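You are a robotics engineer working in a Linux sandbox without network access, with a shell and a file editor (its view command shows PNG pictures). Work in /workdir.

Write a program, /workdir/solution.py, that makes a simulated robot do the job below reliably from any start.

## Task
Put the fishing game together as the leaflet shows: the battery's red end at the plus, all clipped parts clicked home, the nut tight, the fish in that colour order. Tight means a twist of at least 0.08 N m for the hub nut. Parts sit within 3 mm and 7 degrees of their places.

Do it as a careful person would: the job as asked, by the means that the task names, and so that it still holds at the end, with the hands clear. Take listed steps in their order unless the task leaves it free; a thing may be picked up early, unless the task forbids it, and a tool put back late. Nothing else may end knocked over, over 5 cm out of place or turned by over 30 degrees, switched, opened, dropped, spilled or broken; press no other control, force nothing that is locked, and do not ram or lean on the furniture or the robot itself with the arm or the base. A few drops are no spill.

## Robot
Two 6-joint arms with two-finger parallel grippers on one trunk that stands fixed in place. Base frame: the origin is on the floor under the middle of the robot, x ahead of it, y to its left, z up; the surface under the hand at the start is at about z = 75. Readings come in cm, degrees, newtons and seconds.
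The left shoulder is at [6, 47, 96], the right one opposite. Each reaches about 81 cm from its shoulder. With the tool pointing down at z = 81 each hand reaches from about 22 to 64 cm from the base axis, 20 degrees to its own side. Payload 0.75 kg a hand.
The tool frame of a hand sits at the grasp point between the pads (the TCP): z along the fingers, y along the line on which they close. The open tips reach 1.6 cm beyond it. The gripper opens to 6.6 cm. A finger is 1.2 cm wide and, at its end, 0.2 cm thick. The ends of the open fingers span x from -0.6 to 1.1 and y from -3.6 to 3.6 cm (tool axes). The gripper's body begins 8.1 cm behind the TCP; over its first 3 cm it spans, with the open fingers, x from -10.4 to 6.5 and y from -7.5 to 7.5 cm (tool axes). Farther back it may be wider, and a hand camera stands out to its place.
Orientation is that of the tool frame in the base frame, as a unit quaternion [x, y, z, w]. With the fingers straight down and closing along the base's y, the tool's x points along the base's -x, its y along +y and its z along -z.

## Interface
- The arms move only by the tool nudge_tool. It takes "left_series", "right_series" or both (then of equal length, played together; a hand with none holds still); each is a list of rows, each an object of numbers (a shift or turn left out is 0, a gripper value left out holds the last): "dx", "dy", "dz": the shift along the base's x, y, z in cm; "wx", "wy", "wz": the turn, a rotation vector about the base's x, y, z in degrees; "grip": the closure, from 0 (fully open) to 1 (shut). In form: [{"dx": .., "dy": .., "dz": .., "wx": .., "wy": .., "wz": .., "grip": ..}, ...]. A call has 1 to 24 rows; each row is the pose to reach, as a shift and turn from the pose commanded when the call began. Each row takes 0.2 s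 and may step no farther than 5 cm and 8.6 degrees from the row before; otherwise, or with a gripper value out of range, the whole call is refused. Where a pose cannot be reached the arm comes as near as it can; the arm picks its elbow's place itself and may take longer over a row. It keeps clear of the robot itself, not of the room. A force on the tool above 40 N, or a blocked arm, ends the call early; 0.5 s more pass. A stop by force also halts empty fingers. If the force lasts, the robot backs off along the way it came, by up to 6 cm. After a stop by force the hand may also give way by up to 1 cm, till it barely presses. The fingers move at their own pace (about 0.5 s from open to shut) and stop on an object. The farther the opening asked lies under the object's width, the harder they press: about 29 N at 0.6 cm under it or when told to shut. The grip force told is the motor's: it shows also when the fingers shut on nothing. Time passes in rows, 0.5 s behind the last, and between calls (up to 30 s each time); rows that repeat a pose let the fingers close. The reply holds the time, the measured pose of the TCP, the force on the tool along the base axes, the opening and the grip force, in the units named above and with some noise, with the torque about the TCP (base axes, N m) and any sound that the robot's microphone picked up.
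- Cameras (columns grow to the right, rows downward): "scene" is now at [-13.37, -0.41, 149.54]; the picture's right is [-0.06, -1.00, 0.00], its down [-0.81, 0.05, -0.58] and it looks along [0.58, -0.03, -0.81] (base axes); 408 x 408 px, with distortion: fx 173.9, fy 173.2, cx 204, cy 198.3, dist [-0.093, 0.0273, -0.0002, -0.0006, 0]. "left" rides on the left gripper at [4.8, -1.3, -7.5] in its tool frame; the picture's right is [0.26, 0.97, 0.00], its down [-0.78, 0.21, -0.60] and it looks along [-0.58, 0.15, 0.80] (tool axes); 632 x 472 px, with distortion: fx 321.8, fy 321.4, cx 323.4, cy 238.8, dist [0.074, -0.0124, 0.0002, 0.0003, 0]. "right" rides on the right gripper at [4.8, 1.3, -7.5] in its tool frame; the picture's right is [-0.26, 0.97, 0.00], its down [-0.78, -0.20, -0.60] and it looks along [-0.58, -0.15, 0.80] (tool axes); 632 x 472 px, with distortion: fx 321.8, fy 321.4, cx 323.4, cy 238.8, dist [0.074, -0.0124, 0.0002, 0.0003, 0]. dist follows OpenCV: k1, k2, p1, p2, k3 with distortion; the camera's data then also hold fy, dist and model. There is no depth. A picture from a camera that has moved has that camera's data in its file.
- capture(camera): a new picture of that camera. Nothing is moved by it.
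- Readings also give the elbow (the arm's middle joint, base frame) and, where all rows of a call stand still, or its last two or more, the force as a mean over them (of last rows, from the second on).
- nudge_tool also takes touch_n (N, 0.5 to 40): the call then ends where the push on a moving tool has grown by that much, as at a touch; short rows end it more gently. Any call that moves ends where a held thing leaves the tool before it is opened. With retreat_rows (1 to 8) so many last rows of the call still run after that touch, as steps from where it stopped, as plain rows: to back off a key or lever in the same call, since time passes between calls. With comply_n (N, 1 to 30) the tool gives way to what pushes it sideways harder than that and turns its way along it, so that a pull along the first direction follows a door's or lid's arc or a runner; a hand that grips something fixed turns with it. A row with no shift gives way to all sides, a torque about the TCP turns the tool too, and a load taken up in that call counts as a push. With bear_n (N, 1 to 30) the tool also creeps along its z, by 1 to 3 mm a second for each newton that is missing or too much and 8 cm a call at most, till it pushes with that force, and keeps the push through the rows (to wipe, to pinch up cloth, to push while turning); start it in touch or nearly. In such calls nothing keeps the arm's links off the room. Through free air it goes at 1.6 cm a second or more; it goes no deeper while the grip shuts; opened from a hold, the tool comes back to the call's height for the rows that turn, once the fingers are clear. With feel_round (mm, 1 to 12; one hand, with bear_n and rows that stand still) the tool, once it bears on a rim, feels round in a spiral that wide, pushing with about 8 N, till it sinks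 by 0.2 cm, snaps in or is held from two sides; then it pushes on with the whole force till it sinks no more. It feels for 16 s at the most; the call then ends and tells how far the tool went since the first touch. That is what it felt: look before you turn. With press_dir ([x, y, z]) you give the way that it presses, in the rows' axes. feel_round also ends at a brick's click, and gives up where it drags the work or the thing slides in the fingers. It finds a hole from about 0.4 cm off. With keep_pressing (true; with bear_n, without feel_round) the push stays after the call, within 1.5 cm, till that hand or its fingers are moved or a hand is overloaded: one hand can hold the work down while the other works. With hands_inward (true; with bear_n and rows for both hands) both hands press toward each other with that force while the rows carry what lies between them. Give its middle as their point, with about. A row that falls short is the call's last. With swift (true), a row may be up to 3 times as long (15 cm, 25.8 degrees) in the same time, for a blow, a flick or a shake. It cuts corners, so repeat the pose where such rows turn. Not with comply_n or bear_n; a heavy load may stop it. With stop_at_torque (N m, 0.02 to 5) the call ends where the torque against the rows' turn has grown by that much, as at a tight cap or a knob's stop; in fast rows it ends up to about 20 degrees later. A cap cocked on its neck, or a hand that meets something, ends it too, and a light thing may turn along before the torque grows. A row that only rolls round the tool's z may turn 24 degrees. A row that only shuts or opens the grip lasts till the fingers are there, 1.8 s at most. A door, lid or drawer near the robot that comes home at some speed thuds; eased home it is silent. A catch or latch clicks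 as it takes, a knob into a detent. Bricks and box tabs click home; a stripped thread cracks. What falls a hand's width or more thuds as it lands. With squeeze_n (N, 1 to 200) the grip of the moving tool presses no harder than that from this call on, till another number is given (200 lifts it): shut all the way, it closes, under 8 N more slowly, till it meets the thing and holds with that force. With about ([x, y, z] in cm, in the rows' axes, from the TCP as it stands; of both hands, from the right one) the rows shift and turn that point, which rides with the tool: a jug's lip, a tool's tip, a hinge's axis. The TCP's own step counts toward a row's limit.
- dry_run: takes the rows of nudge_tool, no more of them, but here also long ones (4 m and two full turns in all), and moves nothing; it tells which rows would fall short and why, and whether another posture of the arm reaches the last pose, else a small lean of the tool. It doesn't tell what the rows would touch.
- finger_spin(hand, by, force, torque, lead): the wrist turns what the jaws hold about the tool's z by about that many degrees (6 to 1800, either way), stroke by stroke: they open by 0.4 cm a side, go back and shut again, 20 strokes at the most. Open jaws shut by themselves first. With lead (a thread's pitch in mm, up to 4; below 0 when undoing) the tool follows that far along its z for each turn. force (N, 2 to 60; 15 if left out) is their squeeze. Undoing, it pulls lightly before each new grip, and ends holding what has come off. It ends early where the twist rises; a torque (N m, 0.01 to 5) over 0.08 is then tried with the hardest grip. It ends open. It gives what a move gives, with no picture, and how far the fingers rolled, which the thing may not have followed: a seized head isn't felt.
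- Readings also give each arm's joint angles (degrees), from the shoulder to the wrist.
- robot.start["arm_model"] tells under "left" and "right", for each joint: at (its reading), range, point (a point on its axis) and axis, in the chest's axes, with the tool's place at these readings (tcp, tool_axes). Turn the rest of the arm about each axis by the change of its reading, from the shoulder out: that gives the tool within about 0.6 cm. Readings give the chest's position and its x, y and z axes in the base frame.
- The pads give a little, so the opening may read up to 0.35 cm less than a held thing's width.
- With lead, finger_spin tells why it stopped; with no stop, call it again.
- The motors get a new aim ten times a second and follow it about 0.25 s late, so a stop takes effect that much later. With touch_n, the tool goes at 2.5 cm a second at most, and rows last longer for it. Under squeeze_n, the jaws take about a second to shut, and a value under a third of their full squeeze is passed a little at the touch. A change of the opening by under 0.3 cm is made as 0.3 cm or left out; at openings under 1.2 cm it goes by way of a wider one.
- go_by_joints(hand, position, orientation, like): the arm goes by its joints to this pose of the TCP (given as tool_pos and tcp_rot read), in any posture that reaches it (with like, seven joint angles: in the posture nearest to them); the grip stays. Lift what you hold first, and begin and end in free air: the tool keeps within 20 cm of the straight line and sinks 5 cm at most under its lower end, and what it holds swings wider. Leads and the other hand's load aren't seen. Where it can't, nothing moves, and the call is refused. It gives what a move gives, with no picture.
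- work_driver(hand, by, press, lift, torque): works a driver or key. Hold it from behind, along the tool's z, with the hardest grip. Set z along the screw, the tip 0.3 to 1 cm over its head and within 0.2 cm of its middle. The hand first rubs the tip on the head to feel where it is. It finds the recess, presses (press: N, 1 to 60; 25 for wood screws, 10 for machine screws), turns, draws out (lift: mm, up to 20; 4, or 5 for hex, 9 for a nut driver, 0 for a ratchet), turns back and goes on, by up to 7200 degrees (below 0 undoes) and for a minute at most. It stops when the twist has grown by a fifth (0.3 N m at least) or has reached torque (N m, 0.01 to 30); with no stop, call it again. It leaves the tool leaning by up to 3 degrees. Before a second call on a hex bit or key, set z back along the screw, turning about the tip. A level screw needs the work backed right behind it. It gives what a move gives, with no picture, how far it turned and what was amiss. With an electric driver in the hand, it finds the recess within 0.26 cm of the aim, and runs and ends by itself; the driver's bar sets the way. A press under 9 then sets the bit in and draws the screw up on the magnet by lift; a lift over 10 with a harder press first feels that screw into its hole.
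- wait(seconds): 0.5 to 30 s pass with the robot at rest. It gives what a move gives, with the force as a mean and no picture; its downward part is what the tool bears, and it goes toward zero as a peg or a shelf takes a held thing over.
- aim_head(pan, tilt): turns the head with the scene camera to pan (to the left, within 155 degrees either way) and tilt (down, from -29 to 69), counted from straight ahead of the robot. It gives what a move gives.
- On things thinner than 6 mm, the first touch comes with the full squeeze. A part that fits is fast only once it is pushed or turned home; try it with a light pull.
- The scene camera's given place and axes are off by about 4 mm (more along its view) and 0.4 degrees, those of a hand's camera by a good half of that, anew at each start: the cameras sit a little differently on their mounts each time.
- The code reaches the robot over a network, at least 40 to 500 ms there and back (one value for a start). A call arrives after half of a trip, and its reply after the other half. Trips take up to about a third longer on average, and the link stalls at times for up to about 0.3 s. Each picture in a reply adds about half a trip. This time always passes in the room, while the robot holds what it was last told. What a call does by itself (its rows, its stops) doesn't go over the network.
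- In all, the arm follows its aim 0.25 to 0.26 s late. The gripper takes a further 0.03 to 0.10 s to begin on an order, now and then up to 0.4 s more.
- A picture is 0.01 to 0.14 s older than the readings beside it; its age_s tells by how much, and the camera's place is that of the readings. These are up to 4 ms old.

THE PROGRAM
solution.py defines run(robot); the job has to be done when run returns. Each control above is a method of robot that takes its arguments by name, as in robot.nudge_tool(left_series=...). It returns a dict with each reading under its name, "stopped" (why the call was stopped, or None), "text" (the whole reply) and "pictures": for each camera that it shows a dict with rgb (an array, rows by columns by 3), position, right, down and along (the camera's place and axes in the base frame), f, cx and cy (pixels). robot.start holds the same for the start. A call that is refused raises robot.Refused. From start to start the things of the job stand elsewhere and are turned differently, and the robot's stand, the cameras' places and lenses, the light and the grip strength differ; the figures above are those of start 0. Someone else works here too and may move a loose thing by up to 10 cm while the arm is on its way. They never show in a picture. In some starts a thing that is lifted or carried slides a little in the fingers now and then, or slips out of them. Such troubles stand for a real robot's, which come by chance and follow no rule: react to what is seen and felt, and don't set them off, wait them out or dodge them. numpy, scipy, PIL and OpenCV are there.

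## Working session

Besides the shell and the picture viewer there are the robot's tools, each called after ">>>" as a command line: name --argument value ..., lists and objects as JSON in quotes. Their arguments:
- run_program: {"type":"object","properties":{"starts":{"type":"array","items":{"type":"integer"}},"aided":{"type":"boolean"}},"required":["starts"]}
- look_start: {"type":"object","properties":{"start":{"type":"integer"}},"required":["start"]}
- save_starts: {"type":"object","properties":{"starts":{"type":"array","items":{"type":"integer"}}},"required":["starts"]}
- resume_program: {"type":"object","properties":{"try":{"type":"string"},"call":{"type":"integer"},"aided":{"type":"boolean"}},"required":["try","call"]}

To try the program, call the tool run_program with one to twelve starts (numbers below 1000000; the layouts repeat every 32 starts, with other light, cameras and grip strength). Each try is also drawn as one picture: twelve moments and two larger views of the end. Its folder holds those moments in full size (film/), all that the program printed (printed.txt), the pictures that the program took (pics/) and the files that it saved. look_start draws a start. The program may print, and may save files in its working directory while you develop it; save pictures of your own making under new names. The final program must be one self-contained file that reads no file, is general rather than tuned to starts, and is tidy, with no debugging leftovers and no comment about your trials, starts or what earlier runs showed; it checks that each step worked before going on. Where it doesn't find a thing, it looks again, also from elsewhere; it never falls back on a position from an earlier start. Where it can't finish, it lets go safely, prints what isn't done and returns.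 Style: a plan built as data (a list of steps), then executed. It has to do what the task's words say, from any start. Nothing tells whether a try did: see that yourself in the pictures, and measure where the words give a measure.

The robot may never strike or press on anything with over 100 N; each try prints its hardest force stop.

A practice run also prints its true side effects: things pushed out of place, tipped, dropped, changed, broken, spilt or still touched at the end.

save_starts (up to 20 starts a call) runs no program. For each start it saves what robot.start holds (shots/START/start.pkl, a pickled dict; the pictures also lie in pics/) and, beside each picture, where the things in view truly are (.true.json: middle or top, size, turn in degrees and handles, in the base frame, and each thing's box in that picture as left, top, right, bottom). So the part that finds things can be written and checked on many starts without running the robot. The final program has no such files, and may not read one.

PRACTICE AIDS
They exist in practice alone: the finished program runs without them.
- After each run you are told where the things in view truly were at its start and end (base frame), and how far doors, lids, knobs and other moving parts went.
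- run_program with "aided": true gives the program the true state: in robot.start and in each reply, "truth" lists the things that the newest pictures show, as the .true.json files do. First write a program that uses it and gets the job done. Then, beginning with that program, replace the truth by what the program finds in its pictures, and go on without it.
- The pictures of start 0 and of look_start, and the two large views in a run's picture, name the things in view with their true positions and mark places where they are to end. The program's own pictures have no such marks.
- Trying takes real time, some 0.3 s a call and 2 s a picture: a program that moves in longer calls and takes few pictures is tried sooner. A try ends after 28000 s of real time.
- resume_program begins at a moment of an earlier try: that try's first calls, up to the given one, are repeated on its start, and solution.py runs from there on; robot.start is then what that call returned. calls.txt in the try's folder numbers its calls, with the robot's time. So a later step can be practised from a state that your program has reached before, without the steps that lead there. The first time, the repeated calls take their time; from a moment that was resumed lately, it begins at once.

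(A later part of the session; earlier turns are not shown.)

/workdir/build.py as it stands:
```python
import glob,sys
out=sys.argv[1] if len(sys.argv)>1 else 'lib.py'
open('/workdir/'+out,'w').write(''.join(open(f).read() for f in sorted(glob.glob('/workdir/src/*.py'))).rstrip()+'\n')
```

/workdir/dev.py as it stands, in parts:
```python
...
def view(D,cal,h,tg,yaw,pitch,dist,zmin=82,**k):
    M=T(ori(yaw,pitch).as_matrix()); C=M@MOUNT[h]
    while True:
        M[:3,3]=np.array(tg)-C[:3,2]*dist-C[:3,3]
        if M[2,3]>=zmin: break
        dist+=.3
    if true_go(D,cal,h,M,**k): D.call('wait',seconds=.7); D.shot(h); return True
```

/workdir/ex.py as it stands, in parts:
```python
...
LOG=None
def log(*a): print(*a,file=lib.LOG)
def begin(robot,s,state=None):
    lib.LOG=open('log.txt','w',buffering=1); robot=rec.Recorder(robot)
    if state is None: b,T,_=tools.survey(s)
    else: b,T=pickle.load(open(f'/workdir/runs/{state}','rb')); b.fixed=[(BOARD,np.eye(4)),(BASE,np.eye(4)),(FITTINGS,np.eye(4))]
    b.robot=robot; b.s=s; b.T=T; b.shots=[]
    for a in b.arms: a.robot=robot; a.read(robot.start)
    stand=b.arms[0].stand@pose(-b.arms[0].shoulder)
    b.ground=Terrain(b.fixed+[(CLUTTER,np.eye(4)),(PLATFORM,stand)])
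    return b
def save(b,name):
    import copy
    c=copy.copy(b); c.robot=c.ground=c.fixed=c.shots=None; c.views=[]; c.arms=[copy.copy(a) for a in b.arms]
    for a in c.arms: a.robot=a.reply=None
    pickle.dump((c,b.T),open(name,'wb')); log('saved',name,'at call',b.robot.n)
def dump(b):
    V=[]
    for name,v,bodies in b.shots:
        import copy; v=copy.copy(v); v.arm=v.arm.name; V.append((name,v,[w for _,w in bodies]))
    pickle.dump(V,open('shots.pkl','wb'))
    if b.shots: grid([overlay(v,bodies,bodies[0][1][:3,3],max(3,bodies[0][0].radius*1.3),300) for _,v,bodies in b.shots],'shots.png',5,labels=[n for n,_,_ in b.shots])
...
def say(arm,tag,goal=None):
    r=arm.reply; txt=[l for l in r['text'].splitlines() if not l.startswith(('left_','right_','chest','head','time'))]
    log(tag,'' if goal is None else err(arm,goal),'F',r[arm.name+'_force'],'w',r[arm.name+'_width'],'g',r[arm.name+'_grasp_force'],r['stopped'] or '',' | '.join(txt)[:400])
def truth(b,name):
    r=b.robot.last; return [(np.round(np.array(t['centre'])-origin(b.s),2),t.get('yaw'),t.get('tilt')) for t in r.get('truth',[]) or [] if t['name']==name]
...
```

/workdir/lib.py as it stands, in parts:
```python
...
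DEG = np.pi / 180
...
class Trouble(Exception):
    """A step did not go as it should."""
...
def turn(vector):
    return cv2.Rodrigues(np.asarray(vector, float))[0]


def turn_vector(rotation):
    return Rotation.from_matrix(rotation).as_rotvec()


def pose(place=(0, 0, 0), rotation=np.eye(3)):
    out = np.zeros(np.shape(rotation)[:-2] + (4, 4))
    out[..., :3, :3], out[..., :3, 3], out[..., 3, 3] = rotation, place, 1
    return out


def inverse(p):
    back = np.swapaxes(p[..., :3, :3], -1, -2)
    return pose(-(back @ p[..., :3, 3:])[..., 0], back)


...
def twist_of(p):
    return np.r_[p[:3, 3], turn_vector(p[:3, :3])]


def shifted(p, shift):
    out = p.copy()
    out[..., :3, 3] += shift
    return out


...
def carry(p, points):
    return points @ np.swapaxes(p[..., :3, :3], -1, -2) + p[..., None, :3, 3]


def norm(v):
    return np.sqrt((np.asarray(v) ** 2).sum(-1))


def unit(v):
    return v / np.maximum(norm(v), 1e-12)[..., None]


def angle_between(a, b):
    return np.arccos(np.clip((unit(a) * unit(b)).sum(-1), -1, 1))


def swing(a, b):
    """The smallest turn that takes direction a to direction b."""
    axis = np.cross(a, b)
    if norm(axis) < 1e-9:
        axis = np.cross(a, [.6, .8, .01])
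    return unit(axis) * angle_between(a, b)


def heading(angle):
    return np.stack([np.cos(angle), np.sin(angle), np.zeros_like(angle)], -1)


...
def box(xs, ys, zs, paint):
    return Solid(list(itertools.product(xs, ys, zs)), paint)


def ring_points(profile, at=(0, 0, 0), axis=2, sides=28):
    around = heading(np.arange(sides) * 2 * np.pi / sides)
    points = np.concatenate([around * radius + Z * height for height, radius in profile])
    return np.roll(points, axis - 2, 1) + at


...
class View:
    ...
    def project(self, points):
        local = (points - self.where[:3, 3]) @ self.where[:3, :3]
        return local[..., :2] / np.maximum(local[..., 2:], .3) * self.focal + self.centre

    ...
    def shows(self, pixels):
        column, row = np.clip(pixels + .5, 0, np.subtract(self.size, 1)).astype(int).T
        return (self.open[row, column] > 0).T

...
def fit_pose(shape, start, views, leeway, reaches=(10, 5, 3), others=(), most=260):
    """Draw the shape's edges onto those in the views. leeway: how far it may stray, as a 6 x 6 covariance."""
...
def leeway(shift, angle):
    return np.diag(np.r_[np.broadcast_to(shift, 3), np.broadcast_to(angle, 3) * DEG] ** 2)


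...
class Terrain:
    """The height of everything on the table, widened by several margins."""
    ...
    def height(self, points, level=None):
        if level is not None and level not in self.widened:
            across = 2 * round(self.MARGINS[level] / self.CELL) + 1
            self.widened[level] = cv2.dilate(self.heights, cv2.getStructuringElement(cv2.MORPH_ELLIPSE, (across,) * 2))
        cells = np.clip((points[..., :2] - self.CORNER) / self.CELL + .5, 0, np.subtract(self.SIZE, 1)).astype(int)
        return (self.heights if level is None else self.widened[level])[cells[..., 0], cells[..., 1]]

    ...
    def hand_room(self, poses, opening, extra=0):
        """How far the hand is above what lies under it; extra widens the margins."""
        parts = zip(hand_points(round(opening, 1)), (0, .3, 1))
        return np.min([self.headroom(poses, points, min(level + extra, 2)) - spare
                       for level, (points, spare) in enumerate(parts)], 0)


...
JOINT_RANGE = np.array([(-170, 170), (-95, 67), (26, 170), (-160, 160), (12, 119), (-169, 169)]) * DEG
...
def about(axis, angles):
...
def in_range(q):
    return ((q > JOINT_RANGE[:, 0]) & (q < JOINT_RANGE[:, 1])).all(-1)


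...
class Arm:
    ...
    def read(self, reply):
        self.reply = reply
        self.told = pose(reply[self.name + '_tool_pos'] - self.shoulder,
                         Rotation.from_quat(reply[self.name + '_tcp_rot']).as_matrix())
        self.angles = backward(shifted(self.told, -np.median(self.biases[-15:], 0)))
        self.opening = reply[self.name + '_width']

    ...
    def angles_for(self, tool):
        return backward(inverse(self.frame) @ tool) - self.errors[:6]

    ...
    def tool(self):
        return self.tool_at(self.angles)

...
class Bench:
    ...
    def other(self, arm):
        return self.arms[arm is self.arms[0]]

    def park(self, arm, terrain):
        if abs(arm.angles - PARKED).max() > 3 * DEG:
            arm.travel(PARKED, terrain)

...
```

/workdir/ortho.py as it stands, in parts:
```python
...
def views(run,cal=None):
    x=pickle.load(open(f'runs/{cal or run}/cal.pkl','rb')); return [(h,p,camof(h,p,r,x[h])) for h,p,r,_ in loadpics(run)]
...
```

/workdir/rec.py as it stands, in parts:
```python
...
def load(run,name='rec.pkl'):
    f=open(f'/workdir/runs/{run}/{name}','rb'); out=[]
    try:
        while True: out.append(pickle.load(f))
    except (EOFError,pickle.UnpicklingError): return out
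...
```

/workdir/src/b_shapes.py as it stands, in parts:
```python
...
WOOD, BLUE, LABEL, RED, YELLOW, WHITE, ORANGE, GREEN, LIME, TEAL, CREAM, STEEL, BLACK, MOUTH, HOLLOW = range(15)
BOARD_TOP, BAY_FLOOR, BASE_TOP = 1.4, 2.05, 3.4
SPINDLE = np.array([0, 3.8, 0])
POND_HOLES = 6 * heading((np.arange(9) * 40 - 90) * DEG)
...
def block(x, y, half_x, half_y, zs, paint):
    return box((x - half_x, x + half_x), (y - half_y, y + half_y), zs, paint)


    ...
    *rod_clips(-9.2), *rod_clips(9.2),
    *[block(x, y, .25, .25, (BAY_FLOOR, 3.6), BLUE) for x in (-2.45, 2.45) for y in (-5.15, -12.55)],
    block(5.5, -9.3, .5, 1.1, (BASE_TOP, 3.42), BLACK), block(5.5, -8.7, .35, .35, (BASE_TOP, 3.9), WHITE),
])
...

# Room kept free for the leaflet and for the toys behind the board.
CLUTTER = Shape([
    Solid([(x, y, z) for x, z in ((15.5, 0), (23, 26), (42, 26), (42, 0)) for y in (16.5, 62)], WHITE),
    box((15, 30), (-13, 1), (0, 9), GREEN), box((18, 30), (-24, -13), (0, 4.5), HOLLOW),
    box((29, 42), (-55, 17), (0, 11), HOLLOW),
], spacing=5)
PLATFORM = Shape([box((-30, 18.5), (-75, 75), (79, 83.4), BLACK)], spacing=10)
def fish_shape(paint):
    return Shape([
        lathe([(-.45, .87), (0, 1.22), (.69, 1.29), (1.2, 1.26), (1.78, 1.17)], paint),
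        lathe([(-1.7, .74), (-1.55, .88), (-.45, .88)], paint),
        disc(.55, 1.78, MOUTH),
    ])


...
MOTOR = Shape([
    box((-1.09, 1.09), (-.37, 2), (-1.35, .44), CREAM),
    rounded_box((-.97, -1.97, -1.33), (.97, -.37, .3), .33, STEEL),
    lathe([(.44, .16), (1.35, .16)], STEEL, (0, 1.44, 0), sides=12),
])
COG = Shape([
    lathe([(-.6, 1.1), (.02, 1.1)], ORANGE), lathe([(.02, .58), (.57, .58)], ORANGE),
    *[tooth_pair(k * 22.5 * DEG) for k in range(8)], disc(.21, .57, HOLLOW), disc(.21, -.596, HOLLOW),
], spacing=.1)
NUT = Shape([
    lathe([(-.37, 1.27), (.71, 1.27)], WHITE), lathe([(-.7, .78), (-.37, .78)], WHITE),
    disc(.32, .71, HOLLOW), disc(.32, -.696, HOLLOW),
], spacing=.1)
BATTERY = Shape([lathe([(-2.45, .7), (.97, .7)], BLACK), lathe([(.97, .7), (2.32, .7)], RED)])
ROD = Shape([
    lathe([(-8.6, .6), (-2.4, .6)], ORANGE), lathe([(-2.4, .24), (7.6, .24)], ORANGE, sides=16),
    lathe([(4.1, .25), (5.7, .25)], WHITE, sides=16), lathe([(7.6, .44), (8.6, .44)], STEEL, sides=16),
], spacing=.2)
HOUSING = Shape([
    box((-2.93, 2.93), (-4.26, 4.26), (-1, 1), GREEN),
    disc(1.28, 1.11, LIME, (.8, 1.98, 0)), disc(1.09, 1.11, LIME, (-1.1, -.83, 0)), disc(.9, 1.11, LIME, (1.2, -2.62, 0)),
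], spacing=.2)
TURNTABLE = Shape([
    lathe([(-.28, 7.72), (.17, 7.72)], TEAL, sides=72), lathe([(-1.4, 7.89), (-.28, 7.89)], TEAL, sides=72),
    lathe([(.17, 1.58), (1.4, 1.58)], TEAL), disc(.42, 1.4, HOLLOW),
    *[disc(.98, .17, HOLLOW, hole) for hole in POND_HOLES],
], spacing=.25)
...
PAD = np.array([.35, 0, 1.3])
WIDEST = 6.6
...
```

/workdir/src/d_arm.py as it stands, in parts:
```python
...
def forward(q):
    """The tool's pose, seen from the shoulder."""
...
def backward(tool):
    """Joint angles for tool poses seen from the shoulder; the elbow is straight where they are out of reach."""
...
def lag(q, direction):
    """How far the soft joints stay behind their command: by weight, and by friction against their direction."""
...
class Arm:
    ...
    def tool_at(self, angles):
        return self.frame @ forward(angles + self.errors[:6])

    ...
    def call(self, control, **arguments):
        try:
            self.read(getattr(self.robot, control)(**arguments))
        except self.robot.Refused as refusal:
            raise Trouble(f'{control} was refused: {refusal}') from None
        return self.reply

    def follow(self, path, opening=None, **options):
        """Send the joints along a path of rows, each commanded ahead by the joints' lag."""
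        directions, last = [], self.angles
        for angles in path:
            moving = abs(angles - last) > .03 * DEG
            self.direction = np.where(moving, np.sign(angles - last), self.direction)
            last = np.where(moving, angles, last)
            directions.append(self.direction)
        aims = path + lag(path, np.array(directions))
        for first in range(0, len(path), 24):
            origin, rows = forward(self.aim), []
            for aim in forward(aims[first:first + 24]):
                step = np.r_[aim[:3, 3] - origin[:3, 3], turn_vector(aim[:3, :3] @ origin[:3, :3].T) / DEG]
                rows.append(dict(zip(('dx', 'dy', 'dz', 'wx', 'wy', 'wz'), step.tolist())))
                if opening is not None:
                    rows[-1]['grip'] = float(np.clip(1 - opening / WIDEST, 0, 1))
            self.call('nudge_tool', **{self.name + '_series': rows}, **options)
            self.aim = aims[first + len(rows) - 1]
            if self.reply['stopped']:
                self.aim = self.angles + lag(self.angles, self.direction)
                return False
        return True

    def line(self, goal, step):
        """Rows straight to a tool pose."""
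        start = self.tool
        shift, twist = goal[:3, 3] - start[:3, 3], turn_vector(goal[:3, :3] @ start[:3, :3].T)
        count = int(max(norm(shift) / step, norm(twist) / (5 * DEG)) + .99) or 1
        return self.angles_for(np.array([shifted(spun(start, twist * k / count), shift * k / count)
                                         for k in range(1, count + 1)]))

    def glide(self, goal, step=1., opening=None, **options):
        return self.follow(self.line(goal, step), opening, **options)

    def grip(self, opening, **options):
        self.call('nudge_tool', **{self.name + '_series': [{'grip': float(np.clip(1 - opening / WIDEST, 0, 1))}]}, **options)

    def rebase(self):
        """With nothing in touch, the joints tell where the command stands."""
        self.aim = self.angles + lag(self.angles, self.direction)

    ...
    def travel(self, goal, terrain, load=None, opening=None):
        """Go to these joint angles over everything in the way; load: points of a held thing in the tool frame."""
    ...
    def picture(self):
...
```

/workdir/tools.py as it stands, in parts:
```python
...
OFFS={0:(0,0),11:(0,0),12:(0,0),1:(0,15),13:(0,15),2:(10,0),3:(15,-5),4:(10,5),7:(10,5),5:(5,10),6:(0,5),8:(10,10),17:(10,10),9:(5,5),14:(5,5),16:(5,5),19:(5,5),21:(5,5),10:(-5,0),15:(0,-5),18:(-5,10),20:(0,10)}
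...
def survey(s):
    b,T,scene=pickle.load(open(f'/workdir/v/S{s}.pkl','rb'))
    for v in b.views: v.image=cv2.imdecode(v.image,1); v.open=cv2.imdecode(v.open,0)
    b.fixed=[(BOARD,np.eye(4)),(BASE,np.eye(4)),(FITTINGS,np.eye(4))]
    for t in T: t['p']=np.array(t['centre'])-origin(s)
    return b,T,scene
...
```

View /workdir/v/a.png

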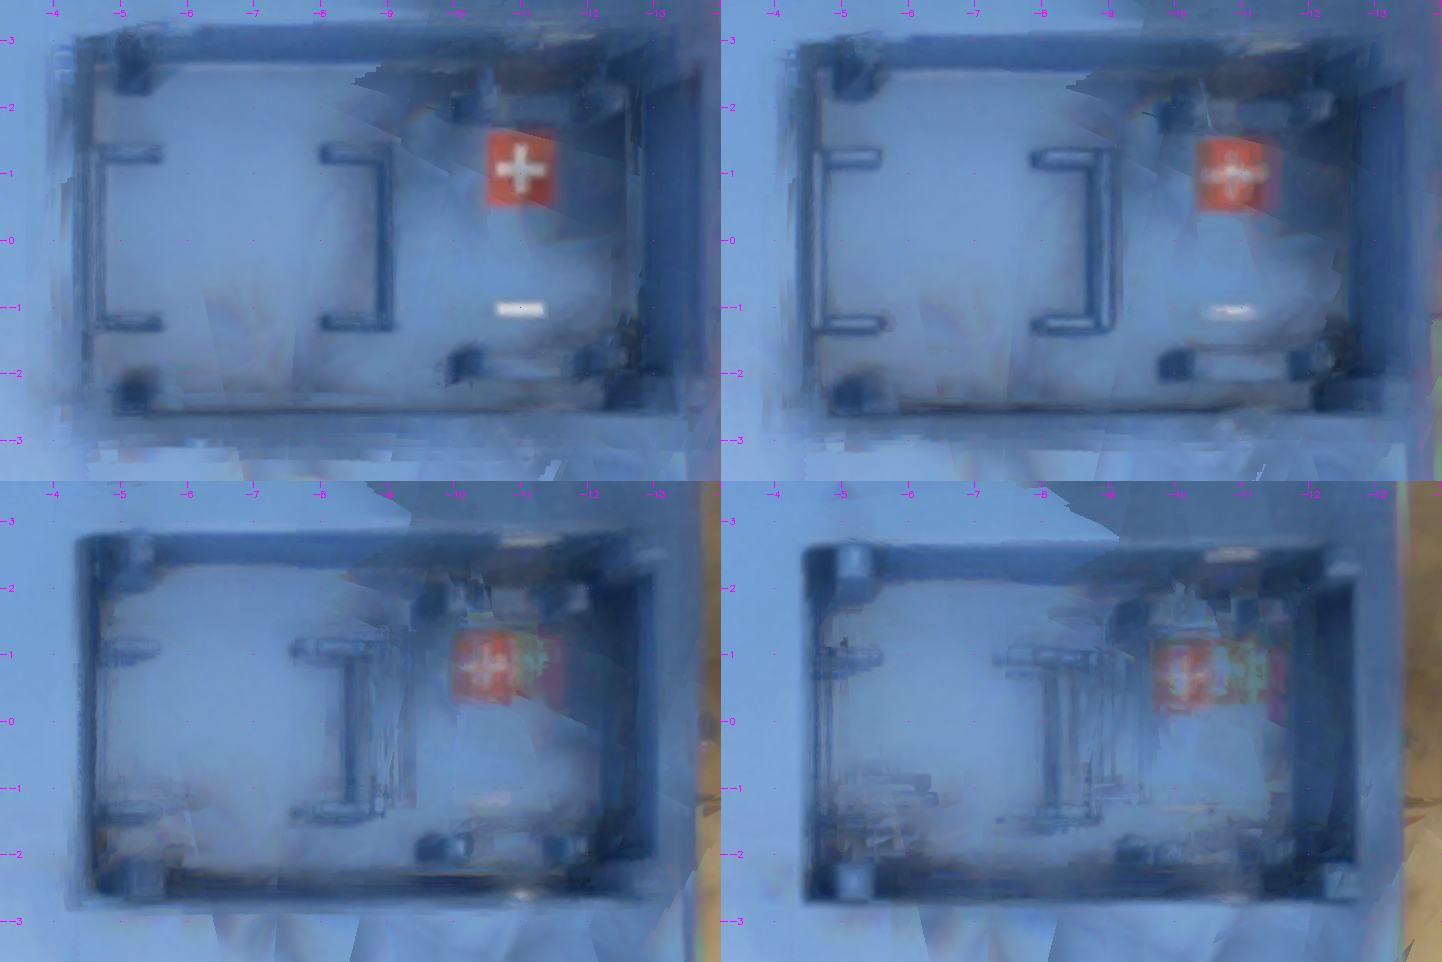

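```bash
cd /workdir && python3 - <<'EOF'
s=open('src/b_shapes.py').read()
s=s.replace("""    *[block(x, y, .25, .25, (BAY_FLOOR, 3.6), BLUE) for x in (-2.45, 2.45) for y in (-5.15, -12.55)],
""","""    *[block(x, y, .25, .25, (BAY_FLOOR, 3.7), BLUE) for x in (-2.42, 2.42) for y in (-5.2, -12.55)],
    *[block(x, y, .2, .15, (BAY_FLOOR, 3.1), BLUE) for x in (-1.9, 1.9) for y in (-10.1, -11.9)],
    *[block(0, y, 1.35, .1, (BAY_FLOOR, 2.4), BLUE) for y in (-4.65, -8.95)],
    *[block(x, y, .1, .4, (BAY_FLOOR, 2.4), BLUE) for x in (-1.25, 1.25) for y in (-5.15, -8.45)],
""")
s=s.replace("""    box((29, 42), (-55, 17), (0, 11), HOLLOW),
""","""    box((29, 42), (-55, 17), (0, 11), HOLLOW), block(5.5, -9.1, .8, 1.4, (0, 4.3), HOLLOW),
""").replace("# Room kept free for the leaflet and for the toys behind the board.","# Room kept free for the leaflet, for the toys behind the board and for the switch.")
open('src/b_shapes.py','w').write(s)
EOF
cat > src/e_parts.py <<'EOF'
# ---------------------------------------------------------------- the parts, and how they can be held

Grips = namedtuple('Grips', 'tools widths costs')


def grips(*families):
    """Tool poses in a part's frame. A family: points between the pads (best first), closing line, width, leans."""
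    found = []
    for points, closing, width, leans in families:
        for (rank, point), lean, sign in itertools.product(enumerate(points), leans, (1, -1)):
            approach = turn(closing * lean * DEG) @ -Z
            rotation = np.c_[np.cross(sign * closing, approach), sign * closing, approach]
            found.append((pose(point - rotation @ PAD, rotation), width, .4 * rank))
    return Grips(*map(np.array, zip(*found)))


class Kind:
    """A sort of part. rests: the tilts (about its y) at which it can be set down; round: alike all round its z."""

    def __init__(self, name, shape, grips, rests, round=True):
        self.name, self.shape, self.grips, self.round = name, shape, grips, round
        self.turns = pose(rotation=about(2, np.arange(24 if round else 1) * 15 * DEG))
        self.rests = [self.resting(about(1, tilt * DEG)) for tilt in rests]
        self.points = shape.points[::len(shape.points) // 150 + 1]

    def resting(self, rotation):
        return pose(-Z * (self.shape.corners @ rotation[2]).min(), rotation)

    def levelled(self, where):
        """The same pose of a round part, with its y axis level."""
        axis = where[:3, 2]
        if not self.round or abs(axis[2]) > .995:
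            return where
        level = unit(np.cross(Z, axis))
        return pose(where[:3, 3], np.c_[np.cross(level, axis), level, axis])


ANY_LEAN, HALF_LEANS, SIDE_LEANS = range(-180, 180, 10), range(0, 181, 10), range(40, 141, 10)
KINDS = {kind.name: kind for kind in [
    Kind('battery', BATTERY, grips(([0 * Z], Y, 1.4, SIDE_LEANS)), [90]),
    Kind('motor', MOTOR, grips(([(0, .5, -.3), (0, .9, -.1)], X, 2.2, ANY_LEAN),
                               ([(0, 0, -.55), (0, 0, -.3)], Y, 4, ANY_LEAN)), [0, 90, -90], round=False),
    Kind('cog', COG, grips(([-.2 * Z, -.05 * Z, .1 * Z, -.4 * Z], Y, 2.4, HALF_LEANS)), [0, 90]),
    Kind('housing', HOUSING, grips(([.1 * Z], X, 5.9, range(-50, 51, 10))), [0], round=False),
    Kind('turntable', TURNTABLE, grips(*[([.8 * Z], heading(a * DEG), 3.2, range(0, 51, 10)) for a in range(0, 360, 15)]),
         [0], round=False),
    Kind('nut', NUT, grips(([.2 * Z, .4 * Z], Y, 2.6, HALF_LEANS)), [0, 90]),
    *[Kind(f'{name} fish', fish_shape(paint), grips(([.6 * Z, 1.1 * Z], Y, 2.6, HALF_LEANS)), [0, 90])
      for name, paint in (('red', RED), ('yellow', YELLOW), ('white', WHITE))],
    Kind('rod', ROD, grips(([-5.35 * Z], Y, 1.2, SIDE_LEANS)), [90]),
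]}


class Part:
    def __init__(self, kind, where):
        self.kind, self.where, self.placed = kind, where, False

    @property
    def body(self):
        return self.kind.shape, self.where


# ---------------------------------------------------------------- choosing arm, grip and way

Leg = namedtuple('Leg', 'arm tool width stop')
REGRIP_COST, TIP_ROOM = 4, .12


def opened(width, gap):
    return min(width + 2 * gap, WIDEST)


def way_out(tool):
    """Upward, as nearly as the pads allow."""
    return unit(Z - tool[:3, 1] * tool[2, 1])


def strain(arm, tools):
    """How awkward these tool poses are for the arm; infinite where it can't take them and rise from them."""
    low, high = arm.angles_for(tools), arm.angles_for(shifted(tools, 4 * Z))
    slack = np.minimum(low - JOINT_RANGE[:, 0], JOINT_RANGE[:, 1] - low)
    cost = (np.clip(1 - slack / (np.array([20, 10, 14, 70, 20, 40]) * DEG), 0, None) ** 2).sum(-1) * 2
    return np.where(in_range(low) & in_range(high), cost, np.inf)


def holds(arms, kind, grips, where, terrain, gap):
    """For each arm and grip: the cost of holding a part at this pose, and the tool pose that costs least."""
    tools = kind.levelled(where) @ kind.turns[:, None] @ grips.tools
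    tilt, sway = angle_between(tools[..., :3, 2], -Z), abs(tools[..., 2, 1])
    costs = np.full((len(arms), *tilt.shape), np.inf)
    chosen = (tilt < 75 * DEG) & (sway < .7)
    for cost, arm in zip(costs, arms):
        cost[chosen] = strain(arm, tools[chosen])
    costs += (tilt / (30 * DEG)) ** 2 + (sway / .4) ** 2 + grips.costs
    for width in np.unique(grips.widths):
        chosen = np.isfinite(costs).any(0) & (grips.widths == width)
        room = terrain.hand_room(tools[chosen], opened(width, gap))
        wider = terrain.hand_room(tools[chosen], opened(width, gap), 1)
        costs[:, chosen] += np.where(room < TIP_ROOM, np.inf, (wider < TIP_ROOM) * 1.5)
    best = costs.argmin(1)
    return costs.min(1).ravel(), tools[best, np.arange(best.shape[1])].reshape(-1, 4, 4)


def free_spots(kind, terrain, count=10):
    """Level places on the board and the base with room for a part, spread far apart."""
    spots = np.stack(np.meshgrid(np.arange(-13, 12.), np.arange(-33, 34.), [0]), -1).reshape(-1, 3)
    spots[:, 2] = terrain.height(spots)
    around = ring_points([(0, r) for r in np.arange(.3, kind.shape.radius + .6, .4)], sides=36)
    level = (abs(terrain.height(spots[:, None] + around) - spots[:, 2:]) < .08).all(1)
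    spots = spots[level & (abs(spots[:, 2:] - [BOARD_TOP, BASE_TOP]).min(1) < .08)]
    chosen = list(spots[np.argsort(norm(spots - [-5.5, -3, BASE_TOP]))[:1]])
    while chosen and len(chosen) < count:
        apart = norm(spots[:, None] - chosen).min(1)
        if apart.max() < 3:
            break
        chosen.append(spots[np.argmax(np.minimum(apart, 7) - .01 * norm(spots - chosen[0]))])
    return chosen


def stopovers(kind, terrain):
    for spot, rest in itertools.product(free_spots(kind, terrain), kind.rests):
        for yaw in range(0, 360, 360 if kind.round and rest[2, 2] > .99 else 30):
            yield pose(spot, about(2, yaw * DEG)) @ rest


def choose_leg(arms, part, goal, terrain):
    """How to take the part next, and where to set it down if it can't go to its goal in one grip."""
    kind = part.kind
    taking, tools = holds(arms, kind, kind.grips, part.where, terrain, .4)
    direct = onward = 1.5 * holds(arms, kind, kind.grips, goal, terrain, .25)[0]
    if (taking + direct).min() > taking.min() + direct.min() + REGRIP_COST or np.isinf(taking + direct).all():
        stops = list(stopovers(kind, terrain))
        halting = np.array([holds(arms, kind, kind.grips, stop, terrain, .4)[0] for stop in stops] + [direct + np.inf])
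        for _ in range(3):
            by_stop = halting + (halting + onward).min(1)[:, None] + REGRIP_COST
            onward = np.minimum(direct, by_stop.min(0))
    best = (taking + onward).argmin()
    if np.isinf(taking[best] + onward[best]):
        raise Trouble(f'no grip gets the {kind.name} to its place')
    arm, grip = divmod(best, len(kind.grips.widths))
    stop = stops[by_stop[:, best].argmin()] if onward[best] < direct[best] else None
    print('leg', kind.name, arms[arm].name, 'cost', round(taking[best], 1), round(onward[best], 1), 'tilt', round(angle_between(tools[best][:3, 2], -Z) / DEG), None if stop is None else (stop[:3, 3].round(1), stop[:3, 2].round(1)), file=LOG)
    return Leg(arms[arm], tools[best], kind.grips.widths[grip], stop)


EOF
python3 build.py; cat >> tools.py <<'EOF'
TRUE={'pond turntable':'turntable','game battery':'battery','geared motor':'motor','drive cog':'cog','motor housing':'housing','hub nut':'nut','fishing rod':'rod','red fish':'red fish','yellow fish':'yellow fish','white fish':'white fish'}
def true_parts(b,T,search=True):
    """parts from the truth; tilted ones get their orientation by trying many against the views"""
    out=[]
    for t in T:
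        if t['name'] not in TRUE: continue
        k=KINDS[TRUE[t['name']]]; V=sorted([v for v in b.views if v.shows(v.project(t['p'][None]))[0]],key=lambda v:norm(v.where[:3,3]-t['p']))[:5]
        Rs=[turn(Z*(t['yaw']+90)*DEG)]
        if k.name=='battery': Rs=[turn(Y*np.pi/2)]
        elif k.name=='rod': Rs=[turn(-X*np.pi/2)]
        elif t['tilt']:
            Rs=[turn(Z*a*DEG)@turn(Y*s*t['tilt']*DEG) for a in range(0,360,20) for s in ((1,) if k.round else (1,-1))]
        F=[fit_pose(k.shape,pose(t['p'],R),V,leeway(.1,10 if t['tilt'] else 2),(5,3),b.fixed if len(Rs)==1 else (),120) for R in Rs]
        f=max(F,key=lambda f:f.score); p=Part(k,f.where); p.score=f.score; p.t=t; p.V=V; out.append(p)
    return out
def goals():
    G={'battery':pose((0,-11,2.95),turn(Y*np.pi/2)),'motor':pose((0,-6.8,3.37)),'cog':pose((0,-5.36,4.45)),'housing':pose((0,-8.85,4.4)),'turntable':pose((0,3.8,4.9)),'nut':pose((0,3.8,7))}
    L=list(G.items())+[(('red','yellow','white')[k%3]+' fish',pose(SPINDLE+POND_HOLES[k]+Z*5.6)) for k in range(9)]+[('rod',pose((x,-1.1,4.6),turn(-X*np.pi/2))) for x in (9.2,-9.2)]
    return L
EOF
cat > t10.py <<'EOF'
from tools import *
lib.LOG=sys.stdout
for s in map(int,sys.argv[1:]):
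    b,T,_=survey(s); P=true_parts(b,T); print('==',s,OFFS[s],len(P),[(p.kind.name,round(p.score,2),p.t['tilt']) for p in P if p.t['tilt']])
    pickle.dump([(p.kind.name,p.where) for p in P],open(f'v/P{s}.pkl','wb'))
    stand=b.arms[0].stand@pose(-b.arms[0].shoulder); ground=Terrain(b.fixed+[(CLUTTER,np.eye(4)),(PLATFORM,stand)]); t0=time.time()
    for name,goal in goals():
        c=[p for p in P if p.kind.name==name and not p.placed]
        if not c: print('missing',name); continue
        p=c[0]; ter=Terrain([q.body for q in P if q is not p],ground)
        for n in range(4):
            try: leg=choose_leg(b.arms,p,goal,ter)
            except Trouble as e: print(e); break
            if leg.stop is None: break
            p.where=leg.stop
        p.where=goal; p.placed=True
    print('time',time.time()-t0)
EOF
python3 t10.py 10 2 8
```

```text
== 10 (-5, 0) 16 [('yellow fish', 0.5, 180)]
leg battery left cost 0.0 5.0 tilt 1 (array([-5. ,  5. ,  4.1]), array([1., 0., 0.]))
leg battery right cost 0.0 1.0 tilt 0 None
leg motor right cost 0.0 0.0 tilt 1 None
leg cog left cost 1.2 2.0 tilt 20 None
leg housing right cost 2.0 0.7 tilt 20 None
leg turntable left cost 0.0 0.0 tilt 0 None
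leg nut left cost 0.0 0.0 tilt 0 None
leg red fish right cost 0.0 0.0 tilt 0 None
leg yellow fish right cost 0.0 0.0 tilt 0 None
leg white fish right cost 0.0 0.0 tilt 0 None
leg red fish right cost 0.1 0.2 tilt 9 None
leg yellow fish right cost 0.1 0.2 tilt 9 None
leg white fish right cost 0.1 0.2 tilt 10 None
leg red fish right cost 0.0 0.0 tilt 0 None
leg yellow fish right cost 2.7 11.2 tilt 50 (array([ -6. , -31. ,   2.7]), array([ 0.5, -0.9,  0. ]))
leg yellow fish right cost 2.8 2.7 tilt 50 None
leg white fish right cost 0.0 0.0 tilt 1 None
leg rod right cost 0.0 0.0 tilt 0 None
missing rod
time 3.4092493057250977
== 2 (10, 0) 17 [('red fish', 0.44, 88), ('motor', 0.27, 90)]
leg battery left cost 0.1 6.2 tilt 9 (array([-5. ,  5. ,  4.1]), array([0., 1., 0.]))
leg battery right cost 0.8 1.2 tilt 10 None
leg motor right cost 0.1 12.9 tilt 9 (array([-5. , -2. ,  4.5]), array([ 0.5, -0.9,  0. ]))
leg motor right cost 2.8 5.9 tilt 50 (array([-5. , -2. ,  4.8]), array([0., 0., 1.]))
leg motor right cost 0.0 0.1 tilt 0 None
leg cog left cost 0.4 5.5 tilt 0 (array([-13.,   4.,   2.]), array([0., 0., 1.]))
leg cog right cost 0.4 0.7 tilt 0 None
no grip gets the housing to its place
leg turntable left cost 0.4 0.8 tilt 20 None
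leg nut left cost 0.4 0.7 tilt 20 None
leg red fish right cost 0.1 0.2 tilt 10 None
leg yellow fish right cost 0.4 0.7 tilt 20 None
leg white fish right cost 1.0 1.8 tilt 30 None
leg red fish right cost 0.4 7.2 tilt 20 (array([-12. ,  14. ,   3.1]), array([0., 0., 1.]))
leg red fish left cost 1.0 1.5 tilt 30 None
leg yellow fish right cost 2.1 3.3 tilt 39 None
leg white fish right cost 1.0 1.5 tilt 30 None
no grip gets the red fish to its place
leg yellow fish right cost 0.4 0.7 tilt 20 None
leg white fish right cost 0.0 0.0 tilt 0 None
leg rod right cost 0.1 1.4 tilt 11 None
leg rod right cost 0.0 0.0 tilt 1 None
time 6.158002614974976
== 8 (10, 10) 17 [('motor', 0.34, 90), ('housing', 0.57, 14)]
leg battery left cost 0.1 7.6 tilt 10 (array([-5. , -2. ,  4.1]), array([0.5, 0.9, 0. ]))
leg battery right cost 0.5 2.9 tilt 20 None
leg motor right cost 2.7 8.6 tilt 49 (array([ -5. , -24. ,   2.7]), array([0., 0., 1.]))
leg motor right cost 1.0 1.8 tilt 30 None
leg cog left cost 1.2 2.0 tilt 20 None
leg housing right cost 1.0 1.0 tilt 24 None
leg turntable left cost 0.0 0.2 tilt 0 None
leg nut left cost 0.0 0.2 tilt 2 None
leg red fish right cost 0.9 1.5 tilt 29 None
leg yellow fish right cost 0.0 5.2 tilt 1 (array([-12. , -14. ,   3.1]), array([0., 0., 1.]))
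leg yellow fish left cost 0.5 0.7 tilt 20 None
leg white fish right cost 0.4 5.6 tilt 20 (array([-6. , -7. ,  5.2]), array([0., 0., 1.]))
leg white fish left cost 0.4 0.7 tilt 20 None
leg red fish right cost 0.1 4.9 tilt 10 (array([-6. , -7. ,  5.2]), array([0., 0., 1.]))
leg red fish left cost 0.7 0.2 tilt 10 None
leg yellow fish right cost 0.1 4.9 tilt 10 (array([-6. , -7. ,  5.2]), array([0., 0., 1.]))
leg yellow fish left cost 0.7 0.2 tilt 10 None
leg white fish right cost 0.1 4.9 tilt 10 (array([-6. , -7. ,  5.2]), array([0., 0., 1.]))
leg white fish left cost 0.7 0.2 tilt 10 None
leg red fish right cost 2.2 3.6 tilt 40 None
leg yellow fish right cost 1.0 1.5 tilt 30 None
leg white fish right cost 1.0 1.5 tilt 30 None
leg rod right cost 0.5 6.2 tilt 21 None
leg rod right cost 0.1 0.2 tilt 11 None
time 6.525665760040283
```

```bash
cd /workdir && python3 - <<'EOF'
s=open('src/e_parts.py').read()
s=s.replace("grips(([.1 * Z], X, 5.9,","grips(([.1 * Z, .5 * Z], X, 5.9,")
open('src/e_parts.py','w').write(s)
s=open('src/d_arm.py').read()
a=s.index("        aims = path + lag(path, np.array(directions))"); b=s.index("    def line(self")
s=s[:a]+'''        return self.send(path + lag(path, np.array(directions)), opening, **options)

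    def send(self, aims, opening=None, **options):
        """Command these joint angles row by row; False if the arm was stopped."""
        for first in range(0, len(aims), 24):
            origin, rows = forward(self.aim), []
            for aim in forward(aims[first:first + 24]):
                step = np.r_[aim[:3, 3] - origin[:3, 3], turn_vector(aim[:3, :3] @ origin[:3, :3].T) / DEG]
                rows.append(dict(zip(('dx', 'dy', 'dz', 'wx', 'wy', 'wz'), step.tolist())))
                if opening is not None:
                    rows[-1]['grip'] = float(np.clip(1 - opening / WIDEST, 0, 1))
            self.call('nudge_tool', **{self.name + '_series': rows}, **options)
            self.aim = aims[first + len(rows) - 1]
            if self.reply['stopped']:
                self.rebase()
                return False
        return True

    def nudge(self, shifts, opening=None, **options):
        """Shift the command as it stands, row by row."""
        aims = [shifted(forward(self.aim), shift @ self.frame[:3, :3]) for shift in shifts]
        return self.send(backward(np.array(aims)), opening, **options)

    def shift(self, by, step=.5, **options):
        count = int(norm(by) / step) + 1
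        return self.nudge(np.outer(np.arange(1, count + 1) / count, by), **options)

    def miss(self, goal, point):
        """From a point that rides with the tool to where it would be with the tool at the goal."""
        return (carry(goal, point[None]) - carry(self.tool, point[None]))[0]

    def line_up(self, goal, point, within):
        """Correct the command in short downward strokes, which ease the joints' friction, till the point is there."""
        for _ in range(7):
            miss = self.miss(goal, point)
            print('   line_up', miss.round(2), file=LOG)
            if norm(miss[:2]) < within and abs(miss[2]) < .2:
                break
            self.nudge(miss + np.outer([.6, .3, 0], Z))

'''+s[b:]
s=s.replace("""        self.call('nudge_tool', **{self.name + '_series': [{'grip': float(np.clip(1 - opening / WIDEST, 0, 1))}]}, **options)
""","""        self.nudge([0 * Z], opening, **options)
""")
open('src/d_arm.py','w').write(s)
EOF
cat > src/g_job.py <<'EOF'
# ---------------------------------------------------------------- taking and carrying

class Job(Bench):
    def terrain(self, without=None):
        return Terrain([part.body for part in self.parts if part is not without], self.ground)

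    def around(self, part):
        """What may hide the part or lie behind it."""
        return self.fixed + [other.body for other in self.parts
                             if other is not part and norm(other.where[:3, 3] - part.where[:3, 3]) < 14]

    def refit(self, part, views, shift=.4, reaches=(14, 7, 4, 3)):
        """Fit a part at rest anew: it may have slid or turned, but hardly risen or tilted."""
        spread = leeway([shift, shift, .04], [1, 1, .1 if part.kind.round and abs(part.where[2, 2]) > .99 else 6])
        fit = fit_pose(part.kind.shape, part.where, views, spread, reaches, self.around(part))
        print('  refit', part.kind.name, round(fit.score, 2), (fit.where - part.where)[:3, 3].round(2), fit.where[:3, 3].round(2), file=LOG)
        SHOTS.append(('refit', views[-1], [(part.kind.shape, fit.where)]))
        return fit

    def take(self, part, leg):
        """Grip the part and lift it. Returns its pose in the tool frame."""
        arm, out = leg.arm, way_out(leg.tool)
        self.park(self.other(arm), self.terrain())
        arm.travel(arm.angles_for(shifted(leg.tool, 4 * out)), self.terrain(), opening=opened(leg.width, .4))
        where = self.refit(part, [arm.picture()]).where
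        tool, part.where = where @ inverse(part.where) @ leg.tool, where
        arm.rebase()
        arm.glide(shifted(tool, 1.5 * out))
        arm.line_up(shifted(tool, 1.5 * out), PAD, .13)
        arm.shift(-1.5 * out + Z * (arm.miss(shifted(tool, 1.5 * out), PAD)[2]))
        print('  at part', arm.miss(tool, PAD).round(2), file=LOG)
        arm.grip(0)
        print('  width', arm.opening, file=LOG)
        held = inverse(arm.tool) @ part.where
        held[1, 3] -= (held @ inverse(part.where) @ tool @ np.r_[PAD, 1])[1]
        arm.glide(shifted(arm.tool, 2.5 * out))
        return held

    def in_hand(self, arm, part, held, view):
        """The part's pose in the tool frame, as the picture shows it."""
        tool = arm.tool_at(view.angles)
        axes = np.kron(np.eye(2), tool[:3, :3])
        spread = axes @ leeway([.2, .06, .15], [2, 6, 2]) @ axes.T
        part.where = tool @ held
        fit = fit_pose(part.kind.shape, part.where, [view], spread, (16, 8, 4, 3), self.around(part))
        print('  in hand', round(fit.score, 2), twist_of(inverse(tool) @ fit.where @ inverse(held)).round(2), file=LOG)
        SHOTS.append(('in hand', view, [(part.kind.shape, fit.where)]))
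        part.where = fit.where
        return inverse(tool) @ fit.where

    def tool_for(self, arm, part, held, width, goal, terrain):
        cost, tool = holds([arm], part.kind, Grips(inverse(held)[None], np.array([width]), 0), goal, terrain, .25)
        print('  tool for', cost.round(1), file=LOG)
        return tool[0]

    def bring(self, part, leg, held, goal, height):
        """Carry the part to this height over its goal. Returns the tool pose that puts it there."""
        arm, terrain = leg.arm, self.terrain(part)
        tool = self.tool_for(arm, part, held, leg.width, goal, terrain)
        arm.travel(arm.angles_for(shifted(tool, (height + 1.5) * Z)), terrain, carry(held, part.kind.points))
        held = self.in_hand(arm, part, held, arm.picture())
        where = tool @ held
        twist = swing(where[:3, 2], goal[:3, 2]) if part.kind.round else turn_vector(goal[:3, :3] @ where[:3, :3].T)
        tool = pose(goal[:3, 3], turn(twist) @ where[:3, :3]) @ inverse(held)
        arm.rebase()
        arm.glide(shifted(tool, height * Z), .5)
        arm.line_up(shifted(tool, height * Z), held[:3, 3], .06)
        return tool, held

    def let_go(self, arm, width):
        arm.grip(opened(width, .3))
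        arm.rebase()
        arm.glide(shifted(arm.tool, 4 * way_out(arm.tool)))


EOF
python3 build.py
python3 - <<'EOF'
s=open('/workdir/ex.py').read()
s=s.replace("""    b.robot=robot; b.s=s; b.T=T; b.shots=[]
    for a in b.arms: a.robot=robot; a.read(robot.start)
""","""    b.__class__=Job; b.robot=robot; b.s=s; b.T=T; b.shots=lib.SHOTS=[]
    for a in b.arms: a.robot=robot; a.read(robot.start)
    if state is None:
        for a in b.arms: a.rebase()
        b.parts=[Part(KINDS[n],w) for n,w in pickle.load(open(f'/workdir/v/P{s}.pkl','rb'))]
    else:
        for p in b.parts: p.kind=KINDS[p.kind]
""")
s=s.replace("""    for a in c.arms: a.robot=a.reply=None
""","""    for a in c.arms: a.robot=a.reply=None
    c.parts=[copy.copy(p) for p in b.parts]
    for p in c.parts: p.kind=p.kind.name
""")
s=s.replace("if not l.startswith(('left_','right_','chest','head','time'))","if not l.startswith(('left_','right_','chest','head','time')) and 'joints allow' not in l")
s+='''
def named(b,name): return [p for p in b.parts if p.kind.name==name and not p.placed][0]
def tname(p): return {v:k for k,v in tools.TRUE.items()}[p.kind.name]
def near_truth(b,p):
    T=truth(b,tname(p)); return min(T,key=lambda t:norm(t[0]-p.where[:3,3])) if T else None
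def state(b,arm,tag,held):
    w=arm.tool@held; r=arm.reply; txt=[l for l in r['text'].splitlines() if not l.startswith(('left_','right_','chest','head','time')) and 'joints allow' not in l]
    log(tag,'part',w[:3,3].round(2),'F',r[arm.name+'_force'],'w',r[arm.name+'_width'],'t',r['time'],r['stopped'] or '',' | '.join(txt)[:500])
def fetch(b,p,goal,height):
    while True:
        leg=choose_leg(b.arms,p,goal,b.terrain(p)); held=b.take(p,leg)
        if leg.stop is None: break
        tool,held=b.bring(p,leg,held,leg.stop,.8); leg.arm.shift(-.85*Z,.3); state(b,leg.arm,'down',held); b.let_go(leg.arm,leg.width); p.where=tool@held
        p.where=b.refit(p,[leg.arm.picture()]).where; log('truth',near_truth(b,p))
    tool,held=b.bring(p,leg,held,goal,height); return leg,tool,held
def bear(b,arm,held,n,rows=6,**k):
    arm.nudge([0*Z]*rows,bear_n=n,press_dir=[0,0,-1],**k); state(b,arm,f'bear {n}',held)
def finish(b,leg,p,held):
    p.where=leg.arm.tool@held; b.let_go(leg.arm,leg.width); p.where=b.refit(p,[leg.arm.picture()]).where; log('truth',near_truth(b,p)); p.placed=True
GOALS=dict(tools.goals())
'''
open('/workdir/ex.py','w').write(s)
EOF
cat > solution.py <<'EOF'
import sys; sys.path.insert(0,'/workdir')
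from ex import *
def run(robot):
    b=begin(robot,10)
    try:
        for name,height in (('battery',1.4),('motor',1.6),('cog',1.2),('housing',.9)):
            p=named(b,name); leg,tool,held=fetch(b,p,GOALS[name],height); arm=leg.arm; save(b,name+'.pkl'); state(b,arm,'above',held)
            for k in range(int(height/.3)+2): arm.shift(-.3*Z,.3); state(b,arm,'step',held)
            for n in (8,15,25): bear(b,arm,held,n)
            arm.rebase(); finish(b,leg,p,held)
        save(b,'end.pkl')
    finally: dump(b)
EOF
```

```text
(no output)
```

>>> resume_program --try "013_start10" --call 57 --aided true

```text
start 10: the program ran to its end; ended at 338 s after 137 calls; force stops 0; side effects: none; picture: runs/016_start10/film.png
truly, at the start (base frame, cm): pond turntable middle [40.3, 20.5, 77.8], turned -90.0 degrees; red fish middle [42.9, -29.6, 78.1], turned -90.0 degrees; yellow fish middle [38.5, -24.0, 78.1], turned -90.0 degrees; white fish middle [47.3, -29.6, 78.1], turned -90.0 degrees; red fish middle [38.5, -35.2, 78.1], turned -90.0 degrees; yellow fish middle [42.9, -35.2, 78.1], turned -90.0 degrees; white fish middle [38.5, -29.6, 78.1], turned -90.0 degrees; red fish middle [47.3, -24.0, 78.1], turned -90.0 degrees; yellow fish middle [55.8, -37.2, 76.7], turned 167.0 degrees; white fish middle [42.9, -24.0, 78.1], turned -90.0 degrees; game battery middle [26.3, 20.0, 77.6], turned -90.0 degrees; geared motor middle [43.5, -43.8, 76.3], turned 178.0 degrees; drive cog middle [22.6, 27.7, 77.0], turned -131.0 degrees; motor housing middle [32.5, -34.0, 77.4], turned -90.0 degrees; hub nut middle [28.6, 12.6, 77.1], turned -124.0 degrees; fishing rod middle [26.3, -30.0, 77.5], turned -90.0 degrees
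truly, at the end (base frame, cm): pond turntable middle [40.3, 20.5, 77.8], turned -90.0 degrees; red fish middle [42.9, -29.6, 78.1], turned -90.0 degrees; yellow fish middle [38.5, -24.0, 78.1], turned -90.0 degrees; white fish middle [47.3, -29.6, 78.1], turned -90.0 degrees; red fish middle [38.5, -35.2, 78.1], turned -90.0 degrees; yellow fish middle [42.9, -35.2, 78.1], turned -90.0 degrees; white fish middle [38.5, -29.6, 78.1], turned -90.0 degrees; red fish middle [47.3, -24.0, 78.1], turned -90.0 degrees; yellow fish middle [55.8, -37.2, 76.7], turned 167.0 degrees; white fish middle [42.9, -24.0, 78.1], turned -90.0 degrees; game battery middle [31.3, 1.0, 79.1], turned -88.0 degrees; geared motor middle [36.4, -11.8, 78.4], turned -90.0 degrees; drive cog middle [36.4, -10.4, 79.4], turned -39.0 degrees; motor housing middle [36.4, -13.8, 79.4], turned -91.0 degrees; hub nut middle [28.6, 12.6, 77.1], turned -124.0 degrees; fishing rod middle [26.3, -30.0, 77.5], turned -90.0 degrees
```

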